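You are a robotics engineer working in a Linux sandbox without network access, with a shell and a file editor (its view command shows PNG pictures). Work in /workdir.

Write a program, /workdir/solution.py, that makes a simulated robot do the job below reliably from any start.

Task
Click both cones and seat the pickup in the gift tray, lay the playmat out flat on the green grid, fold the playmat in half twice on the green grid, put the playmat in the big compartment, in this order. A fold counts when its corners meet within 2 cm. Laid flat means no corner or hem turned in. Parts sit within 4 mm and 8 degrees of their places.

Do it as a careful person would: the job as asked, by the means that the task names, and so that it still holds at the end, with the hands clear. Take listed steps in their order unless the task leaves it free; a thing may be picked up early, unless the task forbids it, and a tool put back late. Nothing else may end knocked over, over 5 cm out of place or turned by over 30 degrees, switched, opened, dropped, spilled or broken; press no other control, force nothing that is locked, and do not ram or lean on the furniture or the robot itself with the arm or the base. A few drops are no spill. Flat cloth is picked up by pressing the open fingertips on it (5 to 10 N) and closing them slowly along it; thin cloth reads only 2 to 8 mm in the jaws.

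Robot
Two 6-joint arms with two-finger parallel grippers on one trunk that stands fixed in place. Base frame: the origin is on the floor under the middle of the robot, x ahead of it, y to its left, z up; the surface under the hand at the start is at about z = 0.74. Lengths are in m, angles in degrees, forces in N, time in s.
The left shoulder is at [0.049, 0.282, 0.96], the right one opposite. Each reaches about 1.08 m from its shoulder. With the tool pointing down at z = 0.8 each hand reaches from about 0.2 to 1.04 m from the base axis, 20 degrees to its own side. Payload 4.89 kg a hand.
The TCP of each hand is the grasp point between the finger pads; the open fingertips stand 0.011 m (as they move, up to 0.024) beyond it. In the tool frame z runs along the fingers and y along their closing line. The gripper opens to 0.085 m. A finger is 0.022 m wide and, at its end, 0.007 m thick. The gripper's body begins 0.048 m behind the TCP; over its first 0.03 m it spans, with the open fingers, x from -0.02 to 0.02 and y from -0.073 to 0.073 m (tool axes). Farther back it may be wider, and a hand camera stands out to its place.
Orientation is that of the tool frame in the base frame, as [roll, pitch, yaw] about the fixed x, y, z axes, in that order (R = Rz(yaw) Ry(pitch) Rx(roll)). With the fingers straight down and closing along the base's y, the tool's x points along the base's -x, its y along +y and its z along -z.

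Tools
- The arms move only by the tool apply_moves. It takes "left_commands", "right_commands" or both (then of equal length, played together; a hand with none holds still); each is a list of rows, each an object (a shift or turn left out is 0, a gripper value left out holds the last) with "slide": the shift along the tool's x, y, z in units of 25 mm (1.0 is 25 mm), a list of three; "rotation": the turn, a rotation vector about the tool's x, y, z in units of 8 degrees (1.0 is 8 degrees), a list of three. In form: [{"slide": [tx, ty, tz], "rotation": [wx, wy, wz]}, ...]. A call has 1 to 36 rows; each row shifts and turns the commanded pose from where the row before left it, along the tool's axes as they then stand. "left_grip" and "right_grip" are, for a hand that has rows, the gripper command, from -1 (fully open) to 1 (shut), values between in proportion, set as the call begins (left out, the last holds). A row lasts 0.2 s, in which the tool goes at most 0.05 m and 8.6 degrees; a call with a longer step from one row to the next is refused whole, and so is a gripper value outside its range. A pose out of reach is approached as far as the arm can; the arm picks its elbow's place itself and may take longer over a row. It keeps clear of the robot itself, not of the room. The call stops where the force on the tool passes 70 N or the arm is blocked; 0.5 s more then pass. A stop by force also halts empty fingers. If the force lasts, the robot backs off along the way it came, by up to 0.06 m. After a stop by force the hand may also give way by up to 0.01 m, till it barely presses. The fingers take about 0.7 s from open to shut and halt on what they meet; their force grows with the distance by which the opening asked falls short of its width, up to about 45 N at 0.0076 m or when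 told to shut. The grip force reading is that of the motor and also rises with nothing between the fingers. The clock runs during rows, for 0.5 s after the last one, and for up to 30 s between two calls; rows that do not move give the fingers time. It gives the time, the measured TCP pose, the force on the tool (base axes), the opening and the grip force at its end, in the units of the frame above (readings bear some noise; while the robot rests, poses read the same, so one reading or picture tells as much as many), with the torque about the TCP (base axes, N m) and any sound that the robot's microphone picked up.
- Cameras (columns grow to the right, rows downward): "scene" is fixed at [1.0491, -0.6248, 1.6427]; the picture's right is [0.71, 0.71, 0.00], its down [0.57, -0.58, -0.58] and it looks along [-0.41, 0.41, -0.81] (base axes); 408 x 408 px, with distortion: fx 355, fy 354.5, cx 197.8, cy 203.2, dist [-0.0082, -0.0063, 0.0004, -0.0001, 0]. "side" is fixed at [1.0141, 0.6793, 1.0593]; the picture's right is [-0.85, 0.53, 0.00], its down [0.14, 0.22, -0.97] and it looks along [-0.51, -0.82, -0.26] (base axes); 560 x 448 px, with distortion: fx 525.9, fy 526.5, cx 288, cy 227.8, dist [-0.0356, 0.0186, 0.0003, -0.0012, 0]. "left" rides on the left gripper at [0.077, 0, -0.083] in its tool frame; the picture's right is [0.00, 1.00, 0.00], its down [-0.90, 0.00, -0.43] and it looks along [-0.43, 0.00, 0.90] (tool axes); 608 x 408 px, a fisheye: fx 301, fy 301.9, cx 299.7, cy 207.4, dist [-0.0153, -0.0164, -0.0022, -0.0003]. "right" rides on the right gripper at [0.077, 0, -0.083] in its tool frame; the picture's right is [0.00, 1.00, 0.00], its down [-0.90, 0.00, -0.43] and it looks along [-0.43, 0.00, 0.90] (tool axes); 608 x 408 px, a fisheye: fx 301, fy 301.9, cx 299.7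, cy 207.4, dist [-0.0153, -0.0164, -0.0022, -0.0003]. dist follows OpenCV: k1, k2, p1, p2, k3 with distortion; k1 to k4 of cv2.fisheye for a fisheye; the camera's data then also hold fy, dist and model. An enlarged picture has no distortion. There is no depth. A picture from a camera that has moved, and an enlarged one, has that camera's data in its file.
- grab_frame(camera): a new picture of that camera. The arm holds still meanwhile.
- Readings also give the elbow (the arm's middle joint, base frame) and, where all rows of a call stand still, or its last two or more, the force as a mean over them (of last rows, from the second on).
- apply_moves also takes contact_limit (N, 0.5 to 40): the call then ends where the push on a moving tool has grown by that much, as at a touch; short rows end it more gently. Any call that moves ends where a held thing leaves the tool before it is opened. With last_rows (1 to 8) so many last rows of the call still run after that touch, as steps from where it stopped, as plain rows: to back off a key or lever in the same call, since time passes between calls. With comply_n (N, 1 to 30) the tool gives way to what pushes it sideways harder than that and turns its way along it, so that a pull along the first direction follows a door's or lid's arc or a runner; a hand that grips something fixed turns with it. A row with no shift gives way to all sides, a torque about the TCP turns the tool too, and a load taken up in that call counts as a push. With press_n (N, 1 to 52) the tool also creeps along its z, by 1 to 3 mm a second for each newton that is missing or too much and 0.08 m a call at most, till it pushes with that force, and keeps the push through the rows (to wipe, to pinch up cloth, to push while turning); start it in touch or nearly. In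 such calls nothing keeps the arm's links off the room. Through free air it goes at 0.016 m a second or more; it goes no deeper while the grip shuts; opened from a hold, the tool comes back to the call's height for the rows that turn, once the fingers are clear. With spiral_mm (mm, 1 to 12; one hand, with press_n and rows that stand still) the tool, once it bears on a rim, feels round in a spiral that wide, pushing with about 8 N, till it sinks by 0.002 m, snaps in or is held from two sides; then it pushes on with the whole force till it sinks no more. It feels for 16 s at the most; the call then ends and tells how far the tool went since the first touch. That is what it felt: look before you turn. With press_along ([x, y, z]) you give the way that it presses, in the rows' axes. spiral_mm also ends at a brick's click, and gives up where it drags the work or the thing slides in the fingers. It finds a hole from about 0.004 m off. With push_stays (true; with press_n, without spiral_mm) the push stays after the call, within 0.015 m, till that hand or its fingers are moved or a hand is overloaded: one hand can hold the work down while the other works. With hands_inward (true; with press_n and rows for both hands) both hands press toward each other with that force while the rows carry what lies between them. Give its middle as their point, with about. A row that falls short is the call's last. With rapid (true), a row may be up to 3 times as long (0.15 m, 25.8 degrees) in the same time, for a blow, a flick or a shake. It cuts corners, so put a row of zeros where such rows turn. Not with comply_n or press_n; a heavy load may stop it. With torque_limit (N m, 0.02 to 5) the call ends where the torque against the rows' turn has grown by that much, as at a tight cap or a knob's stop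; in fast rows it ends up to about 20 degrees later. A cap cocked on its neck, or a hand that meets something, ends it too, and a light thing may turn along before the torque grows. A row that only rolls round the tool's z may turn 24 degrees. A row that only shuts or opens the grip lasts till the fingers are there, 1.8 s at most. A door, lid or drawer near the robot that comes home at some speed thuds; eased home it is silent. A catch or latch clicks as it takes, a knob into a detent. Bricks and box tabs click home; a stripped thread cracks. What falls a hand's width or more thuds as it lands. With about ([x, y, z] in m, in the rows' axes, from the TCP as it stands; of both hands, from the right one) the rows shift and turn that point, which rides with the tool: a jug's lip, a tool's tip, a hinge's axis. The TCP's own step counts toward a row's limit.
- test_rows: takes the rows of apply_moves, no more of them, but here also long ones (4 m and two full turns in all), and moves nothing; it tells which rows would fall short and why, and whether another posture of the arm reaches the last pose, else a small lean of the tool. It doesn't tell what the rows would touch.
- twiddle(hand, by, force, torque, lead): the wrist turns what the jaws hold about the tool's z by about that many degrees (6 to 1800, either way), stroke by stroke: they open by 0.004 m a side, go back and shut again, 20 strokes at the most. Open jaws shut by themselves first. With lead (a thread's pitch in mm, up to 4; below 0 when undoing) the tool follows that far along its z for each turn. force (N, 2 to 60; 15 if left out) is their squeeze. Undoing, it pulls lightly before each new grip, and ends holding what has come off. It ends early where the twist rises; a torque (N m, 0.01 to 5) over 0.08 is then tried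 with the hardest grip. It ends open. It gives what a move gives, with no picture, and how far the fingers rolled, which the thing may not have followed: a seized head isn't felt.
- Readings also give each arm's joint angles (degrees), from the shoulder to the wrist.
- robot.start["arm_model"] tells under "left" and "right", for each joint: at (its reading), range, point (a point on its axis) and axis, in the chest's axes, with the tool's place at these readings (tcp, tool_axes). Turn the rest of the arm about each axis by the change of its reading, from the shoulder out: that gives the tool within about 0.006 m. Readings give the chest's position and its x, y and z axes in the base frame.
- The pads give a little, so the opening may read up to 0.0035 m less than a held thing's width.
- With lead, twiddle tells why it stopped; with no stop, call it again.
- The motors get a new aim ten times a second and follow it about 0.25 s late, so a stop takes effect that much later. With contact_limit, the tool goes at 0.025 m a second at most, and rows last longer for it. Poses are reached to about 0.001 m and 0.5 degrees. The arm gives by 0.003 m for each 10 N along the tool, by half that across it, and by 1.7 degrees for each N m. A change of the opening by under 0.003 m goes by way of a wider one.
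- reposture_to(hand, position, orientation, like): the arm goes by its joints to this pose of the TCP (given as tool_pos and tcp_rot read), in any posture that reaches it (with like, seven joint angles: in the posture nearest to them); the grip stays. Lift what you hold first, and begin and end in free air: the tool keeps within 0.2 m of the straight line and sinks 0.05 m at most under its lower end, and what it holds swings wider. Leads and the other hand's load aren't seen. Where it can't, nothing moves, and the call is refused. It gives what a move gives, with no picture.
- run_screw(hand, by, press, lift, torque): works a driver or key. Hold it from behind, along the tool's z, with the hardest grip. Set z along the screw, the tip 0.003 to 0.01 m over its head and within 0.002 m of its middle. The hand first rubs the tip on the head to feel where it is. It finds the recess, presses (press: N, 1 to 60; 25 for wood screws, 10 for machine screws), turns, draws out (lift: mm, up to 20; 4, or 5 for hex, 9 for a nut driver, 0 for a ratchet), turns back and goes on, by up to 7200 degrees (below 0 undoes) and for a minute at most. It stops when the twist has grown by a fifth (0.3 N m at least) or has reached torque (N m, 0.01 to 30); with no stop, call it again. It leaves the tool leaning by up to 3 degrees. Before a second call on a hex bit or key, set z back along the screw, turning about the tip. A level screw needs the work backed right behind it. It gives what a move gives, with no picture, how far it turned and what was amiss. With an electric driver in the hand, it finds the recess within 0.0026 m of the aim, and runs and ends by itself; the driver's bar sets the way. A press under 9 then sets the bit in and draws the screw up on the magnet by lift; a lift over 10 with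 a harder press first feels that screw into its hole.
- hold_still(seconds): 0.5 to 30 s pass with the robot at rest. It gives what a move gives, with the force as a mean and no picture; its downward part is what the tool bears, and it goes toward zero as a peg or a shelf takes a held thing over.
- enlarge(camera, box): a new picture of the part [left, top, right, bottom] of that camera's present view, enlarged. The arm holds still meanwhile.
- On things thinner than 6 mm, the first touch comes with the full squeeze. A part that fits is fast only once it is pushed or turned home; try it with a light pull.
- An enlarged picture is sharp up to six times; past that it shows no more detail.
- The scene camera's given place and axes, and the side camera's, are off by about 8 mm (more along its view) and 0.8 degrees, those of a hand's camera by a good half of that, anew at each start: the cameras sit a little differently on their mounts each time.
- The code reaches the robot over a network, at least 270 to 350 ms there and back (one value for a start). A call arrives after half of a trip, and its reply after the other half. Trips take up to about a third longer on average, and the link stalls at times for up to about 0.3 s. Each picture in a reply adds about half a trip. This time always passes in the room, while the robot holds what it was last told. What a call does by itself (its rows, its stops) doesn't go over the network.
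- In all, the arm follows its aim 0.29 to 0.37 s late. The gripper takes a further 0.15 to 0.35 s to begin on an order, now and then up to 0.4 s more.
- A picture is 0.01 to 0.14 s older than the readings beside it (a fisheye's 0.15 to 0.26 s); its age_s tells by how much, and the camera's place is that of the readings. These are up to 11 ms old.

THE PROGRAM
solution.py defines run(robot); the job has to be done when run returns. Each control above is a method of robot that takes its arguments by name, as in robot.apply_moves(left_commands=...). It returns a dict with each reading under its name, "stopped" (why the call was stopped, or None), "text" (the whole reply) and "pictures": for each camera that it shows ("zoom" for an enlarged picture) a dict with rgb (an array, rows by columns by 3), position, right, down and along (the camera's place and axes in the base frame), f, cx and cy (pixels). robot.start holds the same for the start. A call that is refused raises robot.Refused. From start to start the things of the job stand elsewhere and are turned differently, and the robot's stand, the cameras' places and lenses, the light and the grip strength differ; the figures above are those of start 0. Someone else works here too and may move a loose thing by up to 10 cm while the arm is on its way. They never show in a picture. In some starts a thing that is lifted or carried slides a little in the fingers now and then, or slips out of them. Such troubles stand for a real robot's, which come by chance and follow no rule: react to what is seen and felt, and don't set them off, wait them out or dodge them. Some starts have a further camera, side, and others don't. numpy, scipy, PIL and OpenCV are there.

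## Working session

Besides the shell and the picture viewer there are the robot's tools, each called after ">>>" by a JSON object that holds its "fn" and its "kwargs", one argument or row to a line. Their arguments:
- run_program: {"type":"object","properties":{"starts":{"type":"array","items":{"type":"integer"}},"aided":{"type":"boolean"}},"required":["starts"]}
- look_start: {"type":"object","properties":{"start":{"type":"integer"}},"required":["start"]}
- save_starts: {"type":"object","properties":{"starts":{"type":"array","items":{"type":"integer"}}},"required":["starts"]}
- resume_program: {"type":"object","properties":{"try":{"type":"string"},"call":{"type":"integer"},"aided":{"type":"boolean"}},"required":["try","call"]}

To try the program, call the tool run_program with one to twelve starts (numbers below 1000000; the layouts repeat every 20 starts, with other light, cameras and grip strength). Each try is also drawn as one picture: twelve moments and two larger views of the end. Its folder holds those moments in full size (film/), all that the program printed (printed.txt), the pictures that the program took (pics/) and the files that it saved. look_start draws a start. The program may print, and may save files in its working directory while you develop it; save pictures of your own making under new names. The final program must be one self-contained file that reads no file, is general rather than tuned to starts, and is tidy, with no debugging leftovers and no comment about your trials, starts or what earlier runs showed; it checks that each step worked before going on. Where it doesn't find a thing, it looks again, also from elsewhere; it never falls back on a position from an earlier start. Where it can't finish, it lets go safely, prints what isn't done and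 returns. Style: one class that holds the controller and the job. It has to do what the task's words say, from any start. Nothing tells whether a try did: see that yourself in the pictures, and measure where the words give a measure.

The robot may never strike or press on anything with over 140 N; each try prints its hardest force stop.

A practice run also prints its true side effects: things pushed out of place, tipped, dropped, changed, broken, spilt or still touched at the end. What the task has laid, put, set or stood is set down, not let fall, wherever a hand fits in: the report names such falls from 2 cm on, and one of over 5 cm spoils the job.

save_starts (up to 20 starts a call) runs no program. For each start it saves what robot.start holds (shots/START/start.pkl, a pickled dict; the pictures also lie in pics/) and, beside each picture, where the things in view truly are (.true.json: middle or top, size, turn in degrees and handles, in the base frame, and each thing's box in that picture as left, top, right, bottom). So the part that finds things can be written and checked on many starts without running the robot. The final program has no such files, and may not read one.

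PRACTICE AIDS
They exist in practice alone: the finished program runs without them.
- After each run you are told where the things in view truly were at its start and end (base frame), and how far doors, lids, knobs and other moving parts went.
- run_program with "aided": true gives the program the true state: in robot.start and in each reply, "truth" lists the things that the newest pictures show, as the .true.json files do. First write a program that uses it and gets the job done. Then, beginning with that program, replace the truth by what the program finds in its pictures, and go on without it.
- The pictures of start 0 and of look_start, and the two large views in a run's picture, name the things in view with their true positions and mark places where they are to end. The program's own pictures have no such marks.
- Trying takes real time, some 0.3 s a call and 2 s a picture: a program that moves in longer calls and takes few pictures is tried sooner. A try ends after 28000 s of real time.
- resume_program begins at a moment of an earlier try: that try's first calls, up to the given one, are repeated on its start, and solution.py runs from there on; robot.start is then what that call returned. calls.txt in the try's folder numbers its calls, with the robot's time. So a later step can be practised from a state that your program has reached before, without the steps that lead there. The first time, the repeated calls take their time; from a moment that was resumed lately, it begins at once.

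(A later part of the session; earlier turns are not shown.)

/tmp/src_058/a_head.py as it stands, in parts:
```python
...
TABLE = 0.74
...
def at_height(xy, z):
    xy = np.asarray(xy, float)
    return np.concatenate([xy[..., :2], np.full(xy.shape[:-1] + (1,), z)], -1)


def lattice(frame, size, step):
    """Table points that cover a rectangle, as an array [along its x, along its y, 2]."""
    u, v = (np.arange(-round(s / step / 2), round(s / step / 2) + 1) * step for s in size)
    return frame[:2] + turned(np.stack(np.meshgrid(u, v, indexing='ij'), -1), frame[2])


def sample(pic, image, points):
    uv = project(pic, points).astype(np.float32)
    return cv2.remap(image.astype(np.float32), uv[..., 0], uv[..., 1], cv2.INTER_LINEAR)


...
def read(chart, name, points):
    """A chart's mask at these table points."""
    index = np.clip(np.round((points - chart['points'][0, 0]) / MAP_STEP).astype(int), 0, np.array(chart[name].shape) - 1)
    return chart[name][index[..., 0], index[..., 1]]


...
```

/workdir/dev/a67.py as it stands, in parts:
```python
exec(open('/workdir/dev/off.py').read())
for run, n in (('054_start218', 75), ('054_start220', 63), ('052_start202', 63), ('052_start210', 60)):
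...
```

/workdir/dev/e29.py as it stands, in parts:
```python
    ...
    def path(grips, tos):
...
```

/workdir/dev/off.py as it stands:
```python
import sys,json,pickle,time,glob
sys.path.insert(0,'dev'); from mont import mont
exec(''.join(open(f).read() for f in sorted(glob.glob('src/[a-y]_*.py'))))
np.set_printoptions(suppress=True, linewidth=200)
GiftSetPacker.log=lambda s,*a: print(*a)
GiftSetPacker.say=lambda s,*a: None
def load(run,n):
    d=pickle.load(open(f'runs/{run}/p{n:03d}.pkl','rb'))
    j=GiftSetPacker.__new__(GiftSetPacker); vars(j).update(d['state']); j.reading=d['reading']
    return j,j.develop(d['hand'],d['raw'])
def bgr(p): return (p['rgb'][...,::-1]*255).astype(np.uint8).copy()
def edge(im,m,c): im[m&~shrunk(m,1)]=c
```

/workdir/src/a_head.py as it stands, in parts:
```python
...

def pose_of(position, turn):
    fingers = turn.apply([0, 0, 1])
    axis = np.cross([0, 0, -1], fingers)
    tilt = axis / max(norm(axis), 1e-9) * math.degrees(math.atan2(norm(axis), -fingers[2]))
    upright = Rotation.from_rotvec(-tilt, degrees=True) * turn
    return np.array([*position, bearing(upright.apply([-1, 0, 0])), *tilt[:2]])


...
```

```bash
cd /workdir/runs/058_start225/pics && python3 - <<'EOF'
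import cv2,numpy as np
fs=['137_left','141_left','151_left','152_right','162_left','176_left']
ims=[cv2.putText(cv2.imread(f+'.png'),f,(3,16),0,0.6,(255,0,255)) for f in fs]
cv2.imwrite('/workdir/view/v1.png',np.vstack([np.hstack(ims[:3]),np.hstack(ims[3:])]))
EOF
cd /workdir; grep -h -E "heap|towed" runs/05[24]_*/log.txt | cut -c1-150 | awk '{printf "%s%s", $0, (NR%3?" || ":"\n")}' | sed 's/array//g; s/ left//g' | cut -c1-330
```

```text
159.0 heap (([ 0.84147006,  0.23528996, -8.13007355]), True) || 168.7 heap [0.8285, 0.171, 0.7829, 78.9997, 0.0409, -0.3136] F [-0.4, 0.1, 0.4] w 0.0101 gf 26.3 [] || 174.6 towed [0.426, -0.1296, 0.7806, 0.0, 0.0, -0.2] F [0.0, 0.0, 0.3] w 0.0101 gf 26.0 []
STATE stowed call 214 clock 466.0 wall 1719 || 474.4 stowed 3114 [0.154 0.179] -0.003 || 190.1 heap (([  0.84122944,   0.2159754 , -13.24054718]), True)
202.7 heap [0.8233, 0.1496, 0.7824, 73.6995, 0.1078, -0.3441] F [0.7, 1.2, 0.4] w 0.0037 gf 11.2 [] || 208.4 towed [0.5216, -0.1362, 0.782, -0.2, 0.1, -0.0003] F [0.7, -0.4, 0.3] w 0.0037 gf 11.3 [] || STATE stowed call 215 clock 486.1 wall 1736
494.3 stowed 3116 [0.155 0.181] -0.001 || 154.2 heap (([0.83249992, 0.21149999, 0.        ]), True) || 166.6 heap [0.8268, 0.1459, 0.7832, 87.0001, 0.1051, 0.0946] F [0.3, 0.8, 1.0] w 0.0038 gf 8.1 []
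172.4 towed [0.4228, -0.1311, 0.7846, -0.3001, 0.1005, 0.0995] F [-0.7, -0.3, 0.7] w 0.0038 gf 7.8 [] || STATE stowed call 223 clock 482.4 wall 1784 || 488.1 stowed 2022 [0.152 0.161] 0.001
499.6 heap (([  0.69125056,  -0.47830963, -10.78426361]), True) || STATE stowed1 call 463 clock 1021.2 wall 2855 || 1027.1 stowed 3100 [0.171 0.19 ] -0.013
142.7 heap (([0.83405644, 0.33176374, 8.47113228]), True) || 155.2 heap [0.8412, 0.2697, 0.7856, 95.4997, 0.4077, -0.0612] F [0.0, 1.6, 0.4] w 0.0029 gf 4.7 [] || 160.7 towed [0.5294, -0.0271, 0.7836, 0.6002, 0.1021, -0.1989] F [-0.1, -0.4, -0.1] w 0.0023 gf 4.4 []
STATE stowed call 572 clock 1130.9 wall 2681 || 1138.3 stowed 3025 [0.154 0.177] 0.001 || 170.4 heap (([0.77999997, 0.324     , 0.        ]), True)
183.2 heap [0.778, 0.2602, 0.7877, 87.0997, 0.2946, -0.1151] F [0.8, 0.0, -0.5] w 0.0036 gf 7.9 [] || 188.8 towed [0.4266, -0.03, 0.7865, 0.4002, 0.1014, -0.1993] F [0.3, -0.4, 0.1] w 0.0036 gf 7.2 [] || STATE stowed call 225 clock 470.6 wall 1647
479.0 stowed 3064 [0.151 0.173] -0.001 || 190.2 heap (([  0.74014771,   0.2827529 , -32.57405853]), True) || 198.6 heap [0.703, 0.2272, 0.7861, 54.5002, 0.2209, -0.0347] F [0.3, 0.5, -0.5] w 0.0095 gf 26.1 []
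204.1 towed [0.3767, -0.0335, 0.7826, 0.1002, 0.2002, -0.0997] F [0.1, -0.8, -0.1] w 0.007 gf 17.8 [] || STATE stowed call 232 clock 486.3 wall 1765 || 495.3 stowed 3000 [0.152 0.183] -0.007
149.7 heap (([ 0.85593581,  0.26846102, -2.38596344]), True) || 159.2 heap [0.8499, 0.2019, 0.7851, 84.6001, -0.109, -0.0901] F [-0.1, -0.4, -0.6] w 0.0105 gf 22.3 [] || 164.8 towed [0.4747, -0.0807, 0.7843, 0.1998, -0.1996, -0.1007] F [0.6, 0.9, 0.6] w 0.0105 gf 21.1 []
STATE stowed call 212 clock 452.5 wall 1584 || 459.3 stowed 2944 [0.155 0.175] 0.004 || 175.1 heap (([  0.86171329,   0.13857812, -17.28149414]), True)
183.4 heap [0.8382, 0.0764, 0.7817, 69.7, 0.1041, 0.2814] F [0.5, 0.9, -0.5] w 0.0064 gf 25.3 [] || 188.7 towed [0.4748, -0.1822, 0.7822, 0.2, -0.0003, 0.1] F [0.1, -0.8, 0.0] w 0.0028 gf 42.6 [] || STATE stowed call 226 clock 466.7 wall 1607
476.9 stowed 3127 [0.153 0.175] -0.001 || 190.8 heap (([ 0.81943786,  0.23151848, 10.00798321]), True) || 203.7 heap [0.8236, 0.1671, 0.7846, 96.9001, 0.0873, 0.1113] F [0.4, 1.2, 0.0] w 0.0035 gf 9.7 []
209.7 towed [0.4212, -0.1292, 0.7825, 0.0998, -0.0997, -0.2002] F [-0.2, 0.4, -0.7] w 0.003 gf 8.9 [] || STATE stowed call 303 clock 659.0 wall 2043 || 667.9 stowed 3038 [0.153 0.187] 0.009
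680.1 heap (([ 0.64947265, -0.50570083, -7.76516724]), True) || 706.6 heap (([ 0.64929473, -0.50547135, -7.94347382]), True) || 733.4 heap (([ 0.64950001, -0.50549996, -7.94347382]), True)
759.9 heap (([ 0.64922744, -0.50586253, -8.32565308]), True) || 786.4 heap (([ 0.64970529, -0.50552863, -7.94347382]), True) || 812.5 heap (([ 0.64980406, -0.50492251, -8.32565308]), True)
838.8 heap (([ 0.64879435, -0.50455332, -8.29714966]), True) || 865.1 heap (([ 0.64987206, -0.50450218, -8.47116089]), True) || 170.2 heap (([ 0.78339714,  0.25883821, 30.96376419]), True)
183.7 heap [0.8158, 0.2002, 0.7883, 118.2, -0.1763, -0.0945] F [0.2, 0.6, -1.2] w 0.0028 gf 2.2 [] || 190.3 towed [0.3779, -0.0798, 0.7863, 0.3, 0.001, -0.2] F [-0.3, -0.7, -0.6] w 0.0028 gf 2.2 [] || STATE stowed call 209 clock 459.6 wall 1565
467.9 stowed 2996 [0.151 0.182] -0.005 || 168.0 heap (([ 0.86524546,  0.27230951, 19.5731144 ]), True) || 180.7 heap [0.8845, 0.2089, 0.7868, 106.2998, -0.1521, 0.1639] F [0.5, -0.4, 0.7] w 0.0041 gf 14.6 []
186.4 towed [0.473, -0.029, 0.7856, -0.4, 0.1, -0.0007] F [0.5, -0.3, 0.0] w 0.0036 gf 13.9 [] || STATE stowed call 214 clock 443.0 wall 1601 || 450.0 stowed 2874 [0.155 0.162] 0.003
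461.0 heap (([  0.66921663,  -0.36755556, -14.38139343]), True) || 485.8 heap (([  0.6688019 ,  -0.36744332, -15.94538879]), True) || 510.2 heap (([  0.66939092,  -0.36760995, -15.70864868]), True)
535.5 heap (([  0.66836548,  -0.36732689, -15.25511932]), True) || 560.1 heap (([  0.66904068,  -0.36824116, -14.38139343]), True) || 584.6 heap (([  0.66910613,  -0.36861545, -15.42215729]), True)
609.6 heap (([  0.66927075,  -0.36796188, -14.62088776]), True) || 634.2 heap (([  0.66914421,  -0.36753976, -15.42215729]), True) || 658.5 heap (([  0.66882759,  -0.3681249 , -15.42215729]), True)
168.7 heap (([  0.9195649 ,   0.21921086, -17.10276031]), True) || 177.5 heap [0.8963, 0.1574, 0.7848, 69.8, 0.0691, 0.1877] F [0.2, 0.7, 0.6] w 0.0038 gf 8.1 [] || 182.9 towed [0.5231, -0.0801, 0.7834, 0.1, 0.1, 0.0002] F [0.4, 0.1, 0.1] w 0.0038 gf 8.0 []
STATE stowed call 412 clock 888.6 wall 2644 || 895.5 stowed 3193 [0.164 0.202] 0.001 || 906.9 heap (([  0.64409995,  -0.49169999, -18.43506622]), True)
932.0 heap (([  0.63965183,  -0.48921835, -24.22770691]), True) || 957.3 heap (([  0.63990444,  -0.488657  , -24.22770691]), True) || 982.3 heap (([  0.64745897,  -0.49354911, -13.24054718]), True)
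155.5 heap (([ 0.70604259,  0.31388414, -6.34017181]), True) || 167.5 heap [0.6958, 0.2486, 0.787, 81.0002, 0.1301, 0.1819] F [0.8, -0.1, 0.8] w 0.0039 gf 7.2 [] || 173.0 towed [0.377, -0.0329, 0.7854, 0.0001, 0.1, -0.1] F [-0.1, -0.1, 0.4] w 0.0039 gf 6.5 []
STATE stowed call 239 clock 486.0 wall 900 || 493.8 stowed 3124 [0.155 0.178] -0.017 || 148.0 heap (([ 0.74731046,  0.14164178, -5.82633972]), True)
160.0 heap [0.7396, 0.0777, 0.7827, 81.1005, -0.244, -0.2654] F [0.7, 0.9, 0.1] w 0.0042 gf 8.5 [] || 165.3 towed [0.4269, -0.1814, 0.7836, 0.4, 0.0021, -0.3] F [0.1, -0.1, -0.2] w 0.0037 gf 8.3 [] || STATE stowed call 221 clock 447.1 wall 843
452.9 stowed 2893 [0.155 0.185] -0.015 || 224.9 heap (([ 0.91453016,  0.32055134, 14.62088299]), True) || 237.5 heap [0.9289, 0.2579, 0.7866, 101.6, -0.0603, 0.2939] F [-0.3, 2.4, 1.9] w 0.0036 gf 4.9 []
243.4 towed [0.5254, -0.0295, 0.7865, 0.1, -0.0003, 0.2] F [1.2, 0.7, -0.1] w 0.0025 gf 39.0 [] || STATE stowed call 261 clock 524.7 wall 903 || 532.5 stowed 3114 [0.154 0.18 ] -0.019
171.7 heap (([ 0.7967723 ,  0.35647848, 19.4400425 ]), True) || 181.0 heap [0.815, 0.2926, 0.7856, 106.5998, -0.2202, 0.0387] F [-0.8, -0.6, 0.0] w 0.0093 gf 29.1 [] || 186.8 towed [0.4756, 0.02, 0.7853, 0.1997, 0.1993, 0.2007] F [-0.5, 0.1, -0.3] w 0.0029 gf 30.0 []
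STATE stowed call 235 clock 487.8 wall 912 || 495.6 stowed 3063 [0.154 0.18 ] -0.019 || 157.5 heap (([ 0.88913763,  0.28183347, 20.28256035]), True)
167.7 heap [0.9102, 0.2181, 0.7855, 107.2998, -0.155, 0.1612] F [-0.2, -0.7, 2.7] w 0.0032 gf 43.8 [] || 173.8 towed [0.474, -0.0291, 0.7853, -0.2002, -0.2003, -0.0993] F [0.5, 0.2, 0.0] w 0.0032 gf 43.5 [] || STATE stowed call 224 clock 471.5 wall 897
479.4 stowed 3062 [0.154 0.179] -0.019 || 155.1 heap (([ 0.85395002,  0.21914999, 18.43495369]), True) || 165.2 heap [0.87, 0.1557, 0.7849, 105.5005, 0.1126, 0.3425] F [0.8, 0.2, -0.6] w 0.0089 gf 32.1 []
171.0 towed [0.5252, -0.0813, 0.7856, 0.2995, 0.1984, 0.301] F [0.3, 0.0, 0.7] w 0.0032 gf 32.1 [] || STATE stowed call 223 clock 483.1 wall 888 || 488.9 stowed 2899 [0.152 0.186] -0.014
139.4 heap (([ 0.71881992,  0.18245509, 17.02050781]), True) || 149.6 heap [0.7365, 0.119, 0.7833, 104.2999, 0.1216, -0.0722] F [0.0, 1.3, 0.0] w 0.0094 gf 29.6 [] || 155.4 towed [0.3765, -0.1309, 0.7815, -0.0, -0.1, 0.0] F [1.4, 0.0, 0.7] w 0.0031 gf 30.1 []
STATE stowed call 272 clock 568.4 wall 1022 || 586.1 heap (([ 0.61443734, -0.49620777, 14.82648373]), True) || 201.2 heap (([  0.88443708,   0.20285179, -23.02549744]), True)
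213.3 heap [0.855, 0.1436, 0.7874, 63.9003, -0.3134, 0.0422] F [0.4, 0.2, 0.6] w 0.0042 gf 11.9 [] || 219.0 towed [0.5239, -0.1308, 0.7871, 0.3, 0.0, 0.0] F [1.2, 0.2, 0.7] w 0.0034 gf 11.2 [] || STATE stowed call 280 clock 600.8 wall 1009
608.7 stowed 3057 [0.152 0.178] -0.021 || 152.9 heap (([ 0.84099376,  0.23738632, -8.29714966]), True) || 165.0 heap [0.8278, 0.1711, 0.7888, 78.7995, -0.2554, 0.2545] F [-0.8, 0.4, 0.5] w 0.0041 gf 5.4 []
170.8 towed [0.4282, -0.1305, 0.786, 0.4997, -0.1982, -0.2017] F [0.1, 0.7, 0.3] w 0.0041 gf 4.8 [] || STATE stowed call 226 clock 476.6 wall 916 || 484.9 stowed 2718 [0.152 0.159] -0.023
496.4 heap (([ 0.63586384, -0.54194862, 24.30454826]), True) || STATE stowed1 call 529 clock 1142.5 wall 2361 || 1150.6 stowed 3004 [0.163 0.165] -0.025
159.8 heap (([  0.84238243,   0.2165294 , -14.03624725]), True) || 171.9 heap [0.8244, 0.1553, 0.7822, 73.1, 0.0581, 0.1914] F [-0.2, -1.7, 0.2] w 0.0028 gf 6.3 [] || 177.5 towed [0.5259, -0.1314, 0.7816, 0.3, 0.0005, -0.1] F [0.4, 0.2, 0.7] w 0.0028 gf 5.9 []
STATE stowed call 218 clock 467.1 wall 902 || 475.2 stowed 3084 [0.156 0.18 ] -0.02 || 155.8 heap (([0.83249998, 0.21149999, 0.        ]), True)
168.2 heap [0.8304, 0.1465, 0.7824, 87.0997, -0.0847, 0.3047] F [-1.3, 0.5, 0.1] w 0.0036 gf 14.0 [] || 174.0 towed [0.426, -0.1315, 0.7822, 0.1997, 0.0986, 0.4003] F [-0.3, 0.3, -0.5] w 0.0036 gf 13.5 [] || STATE stowed call 217 clock 461.4 wall 847
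467.1 stowed 2930 [0.157 0.174] -0.017 || 216.1 heap (([0.83372998, 0.33188999, 8.13008785]), True) || 228.8 heap [0.8405, 0.2678, 0.7854, 95.1, -0.0089, 0.0996] F [-0.8, 0.8, 0.6] w 0.0037 gf 4.3 []
234.4 towed [0.5257, -0.0291, 0.7838, -0.1, 0.0002, 0.1] F [1.0, -0.6, 0.0] w 0.0037 gf 4.3 [] || STATE stowed call 250 clock 524.2 wall 907 || 531.5 stowed 3093 [0.158 0.17 ] -0.015
```

View /workdir/view/v1.png

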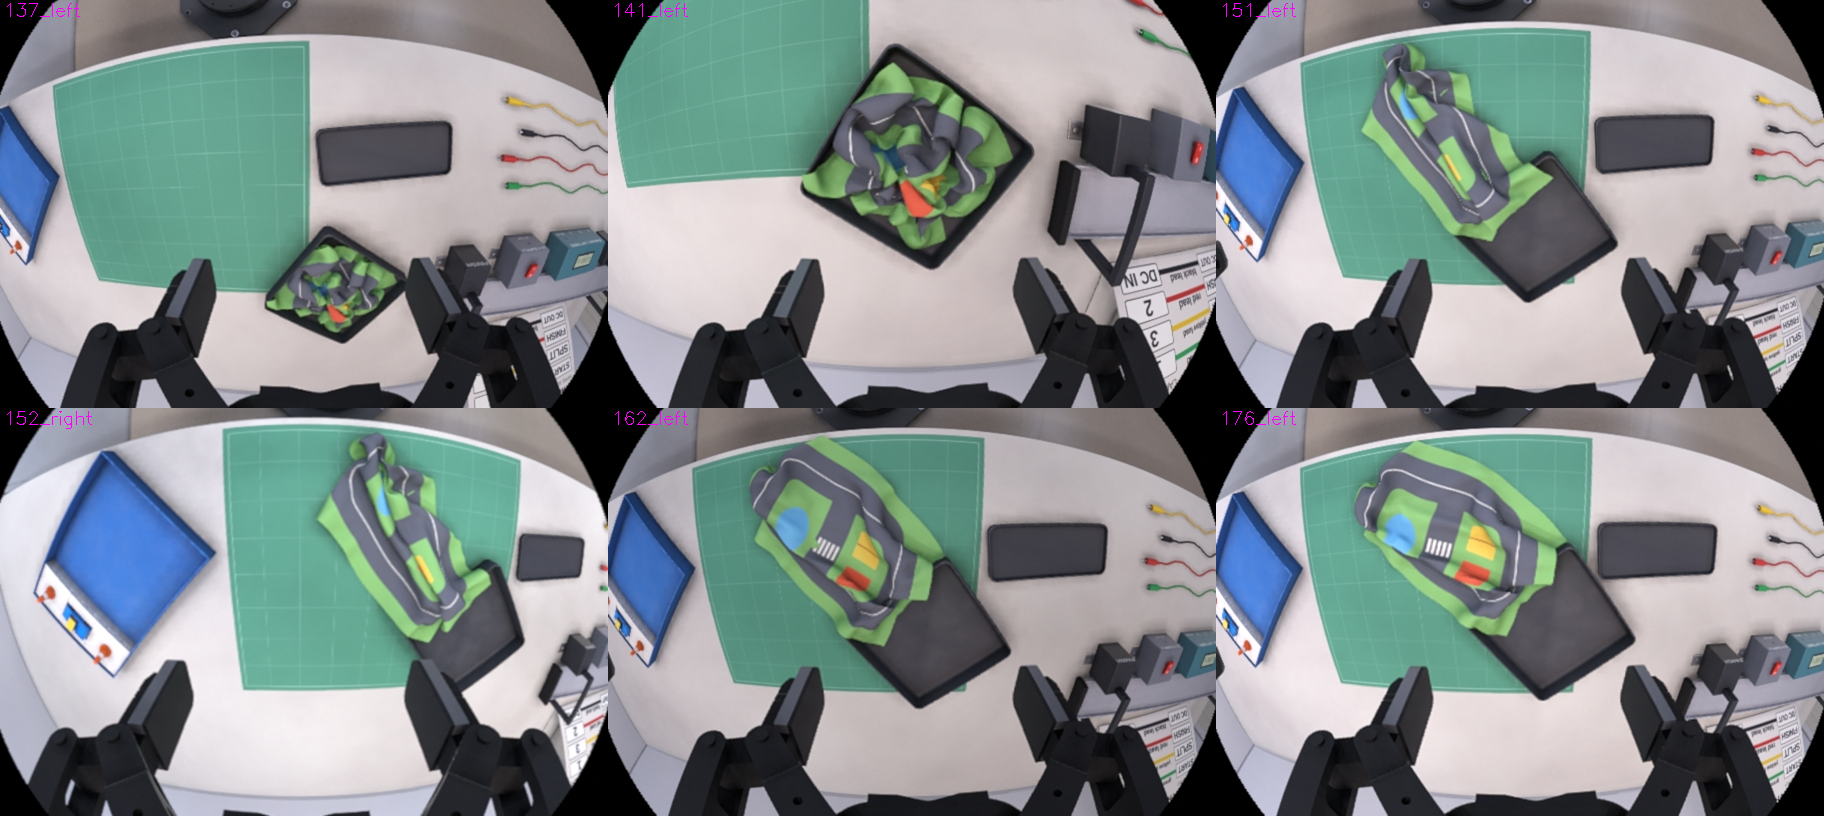

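```bash
cd /workdir && cat > dev/a68.py <<'EOF'
"""Top-down views, from the pictures of a try without logs: run, first call, last call, grid x, grid y."""
exec(open('/workdir/dev/off.py').read())
import os
run, first, last, gx, gy = sys.argv[1], int(sys.argv[2]), int(sys.argv[3]), float(sys.argv[4]), float(sys.argv[5])
size = float(sys.argv[6]) if len(sys.argv) > 6 else 0.5
ims = []
def pic_of(f):
    raw = json.load(open(f[:-3] + 'json')); raw['rgb'] = cv2.imread(f)
    return {'rgb': raw['rgb'].astype(np.float32) / 255, 'position': np.array(raw['position']), 'axes': np.stack([raw['right'], raw['down'], raw['along']], 1),
            'focus': np.array([raw['f'], raw.get('fy', raw['f'])]), 'centre': np.array([raw['cx'], raw['cy']]), 'dist': np.array(raw['dist']) if raw.get('model') == 'fisheye' else None}
for f in sorted(glob.glob(f'runs/{run}/pics/*_right.png')):
    n = int(os.path.basename(f)[:3])
    if first <= n <= last:
        pic = pic_of(f)
        points = lattice(np.array([gx, gy, 0]), (size, size), size / 299)
        im = (np.clip(sample(pic, pic['rgb'], at_height(points, TABLE + 0.004)), 0, 1)[::-1, ::-1] * 255).astype(np.uint8).copy()
        ims.append(cv2.putText(cv2.resize(im, (300, 300)), f'{run[-3:]} {n}', (3, 14), 0, 0.5, (255, 0, 255)))
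while len(ims) % 6: ims.append(ims[0] * 0)
cv2.imwrite(sys.argv[7] if len(sys.argv) > 7 else 'view/v1.png', np.vstack([np.hstack(ims[k:k + 6]) for k in range(0, len(ims), 6)]))
EOF
python3 dev/a68.py 058_start234 130 999 0.67 -0.04 0.5 view/v1.png; python3 dev/a68.py 058_start228 110 999 0.57 -0.13 0.5 view/v2.png
```

```text
(no output)
```

View /workdir/view/v1.png

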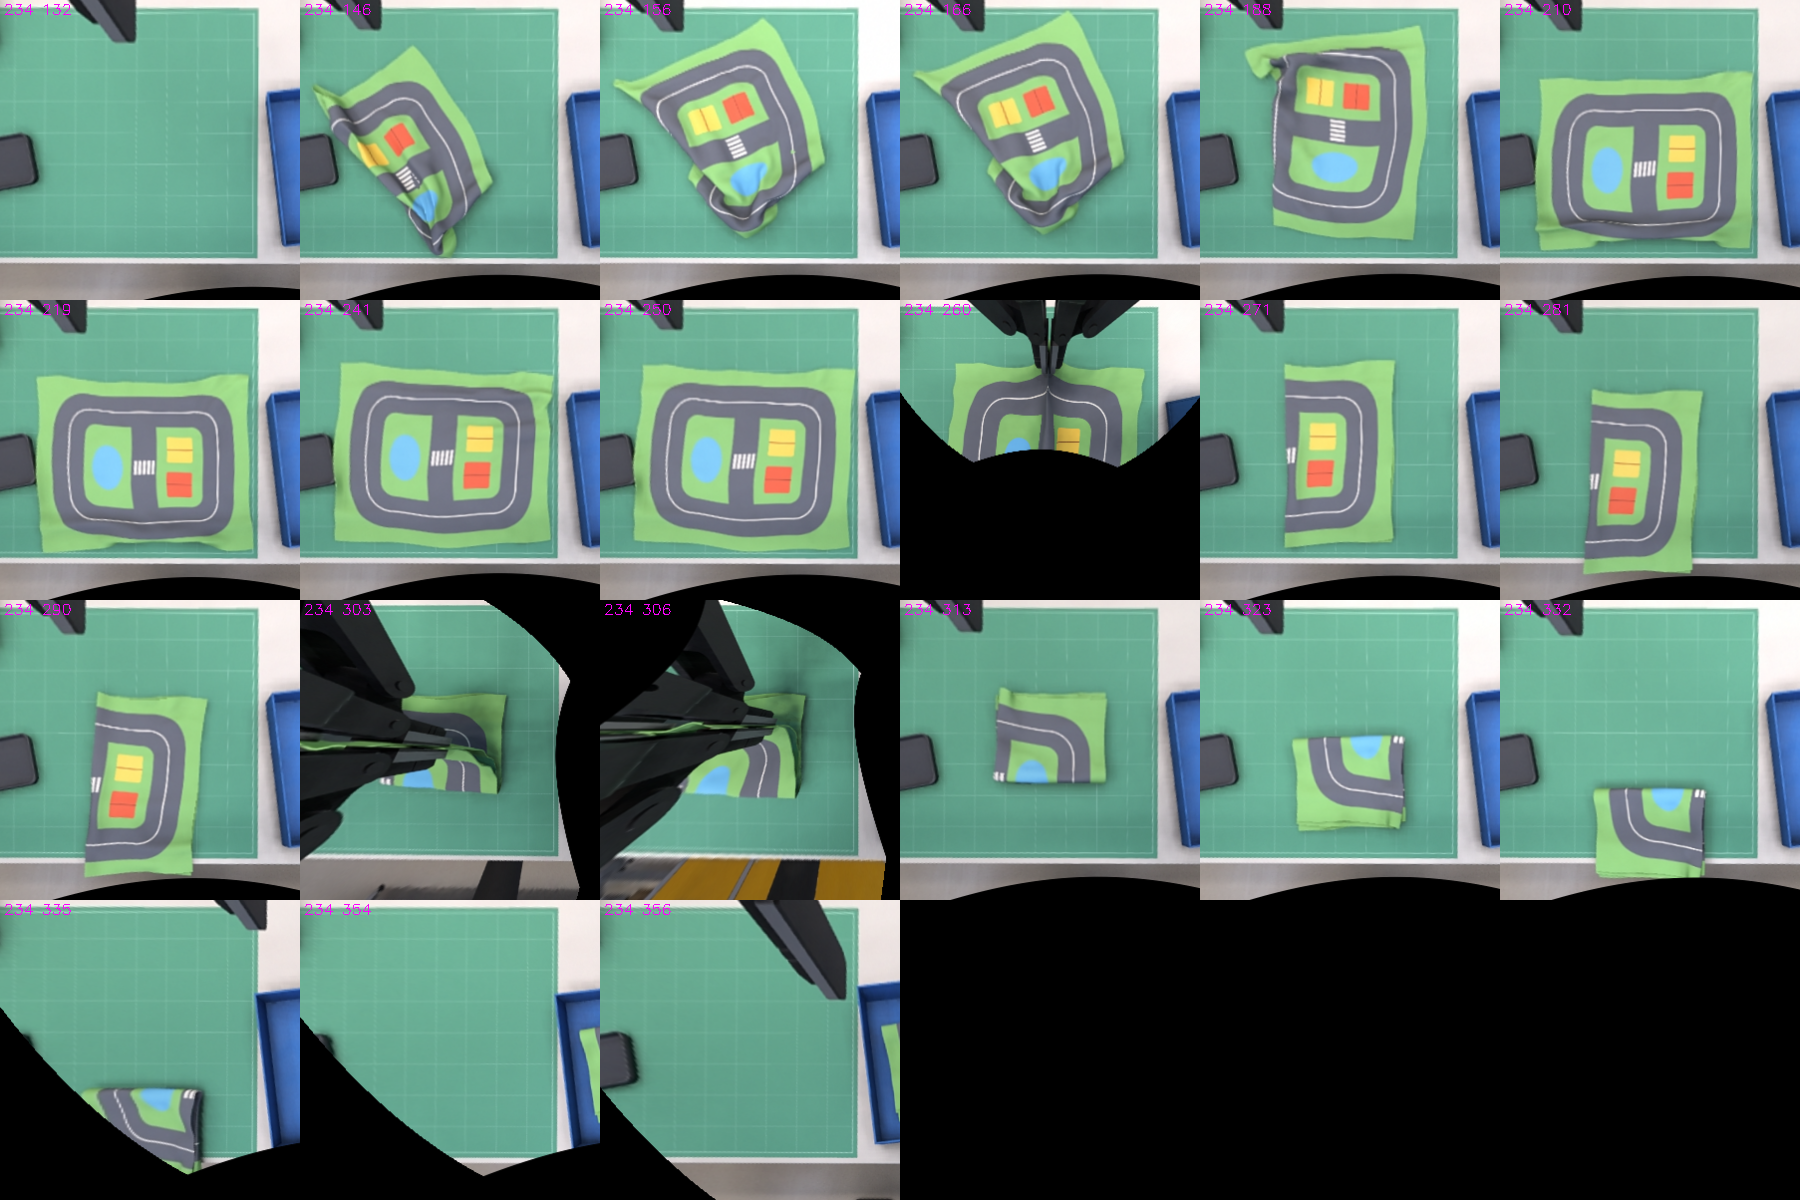

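View /workdir/view/v2.png

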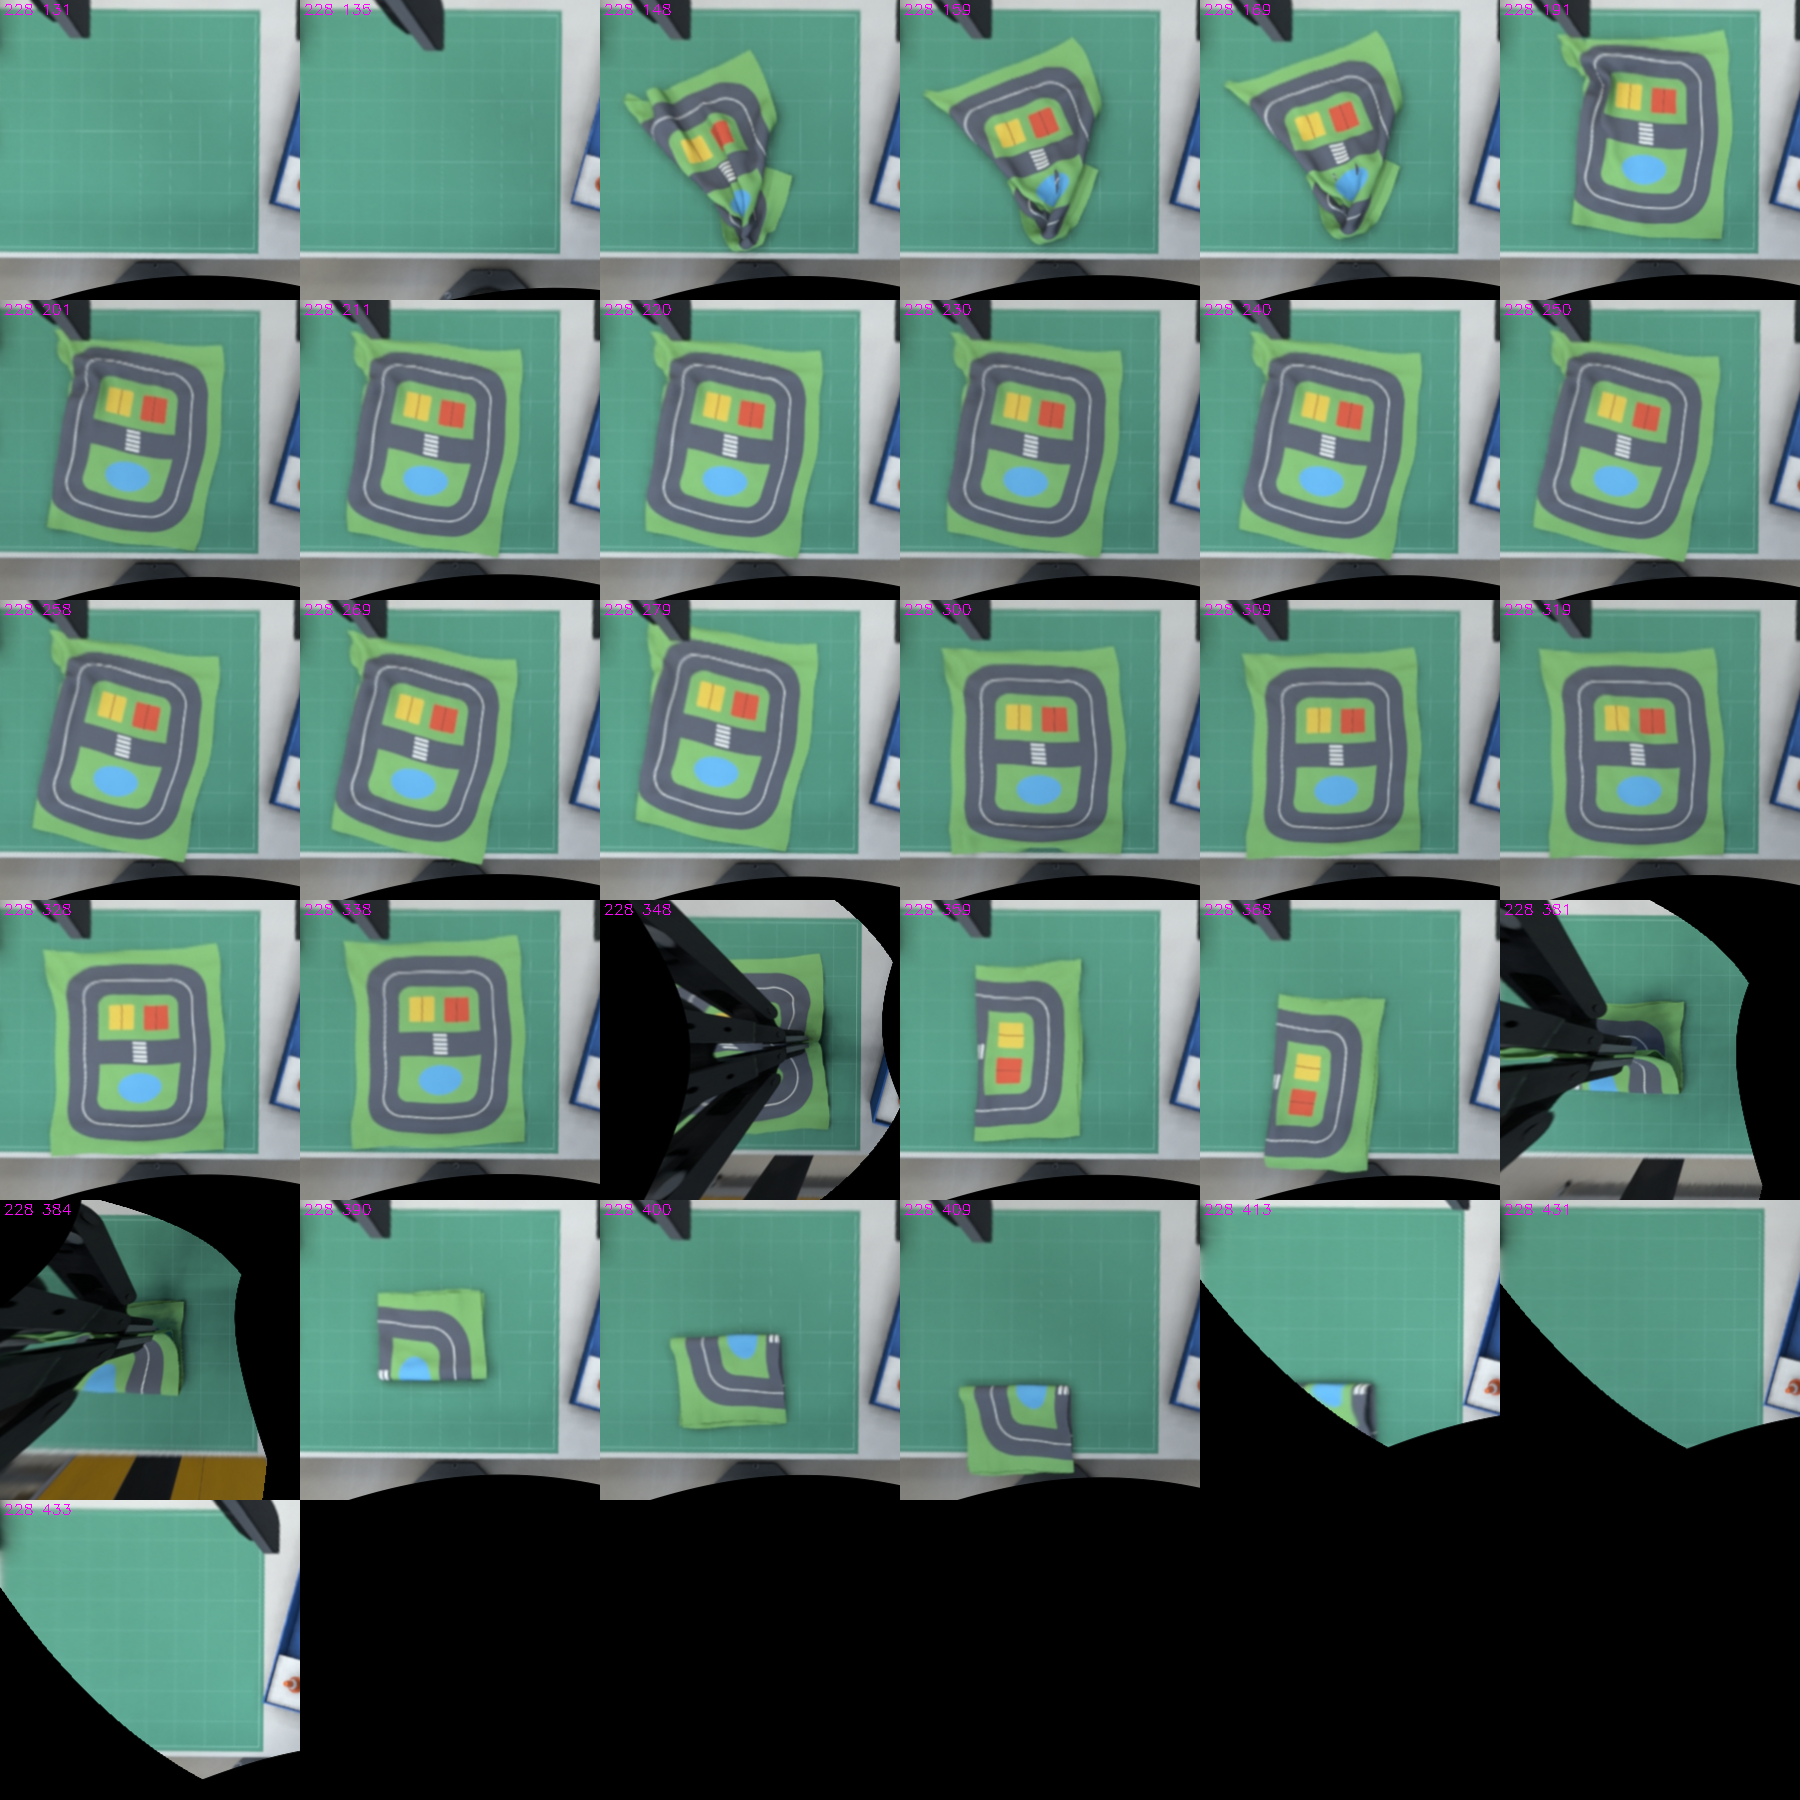

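```bash
cd /workdir && cmp solution.py dev/solution_058.txt && echo same && wc -l solution.py src/*.py && python3 dev/lint.py solution.py && ls | head -100
```

```text
same
  2023 solution.py
   347 src/a_head.py
   250 src/b_motion.py
   229 src/c_survey.py
   389 src/d_parts.py
   128 src/e_matview.py
   647 src/f_mat.py
    80 src/g_job.py
     4 src/z_run.py
  4097 total
undefined set()
unused method __init__
unused attrs set()
long lines 16 158
__pycache__
dev
pics
runs
shots
solution.py
src
src_bak_033
start0
view
```

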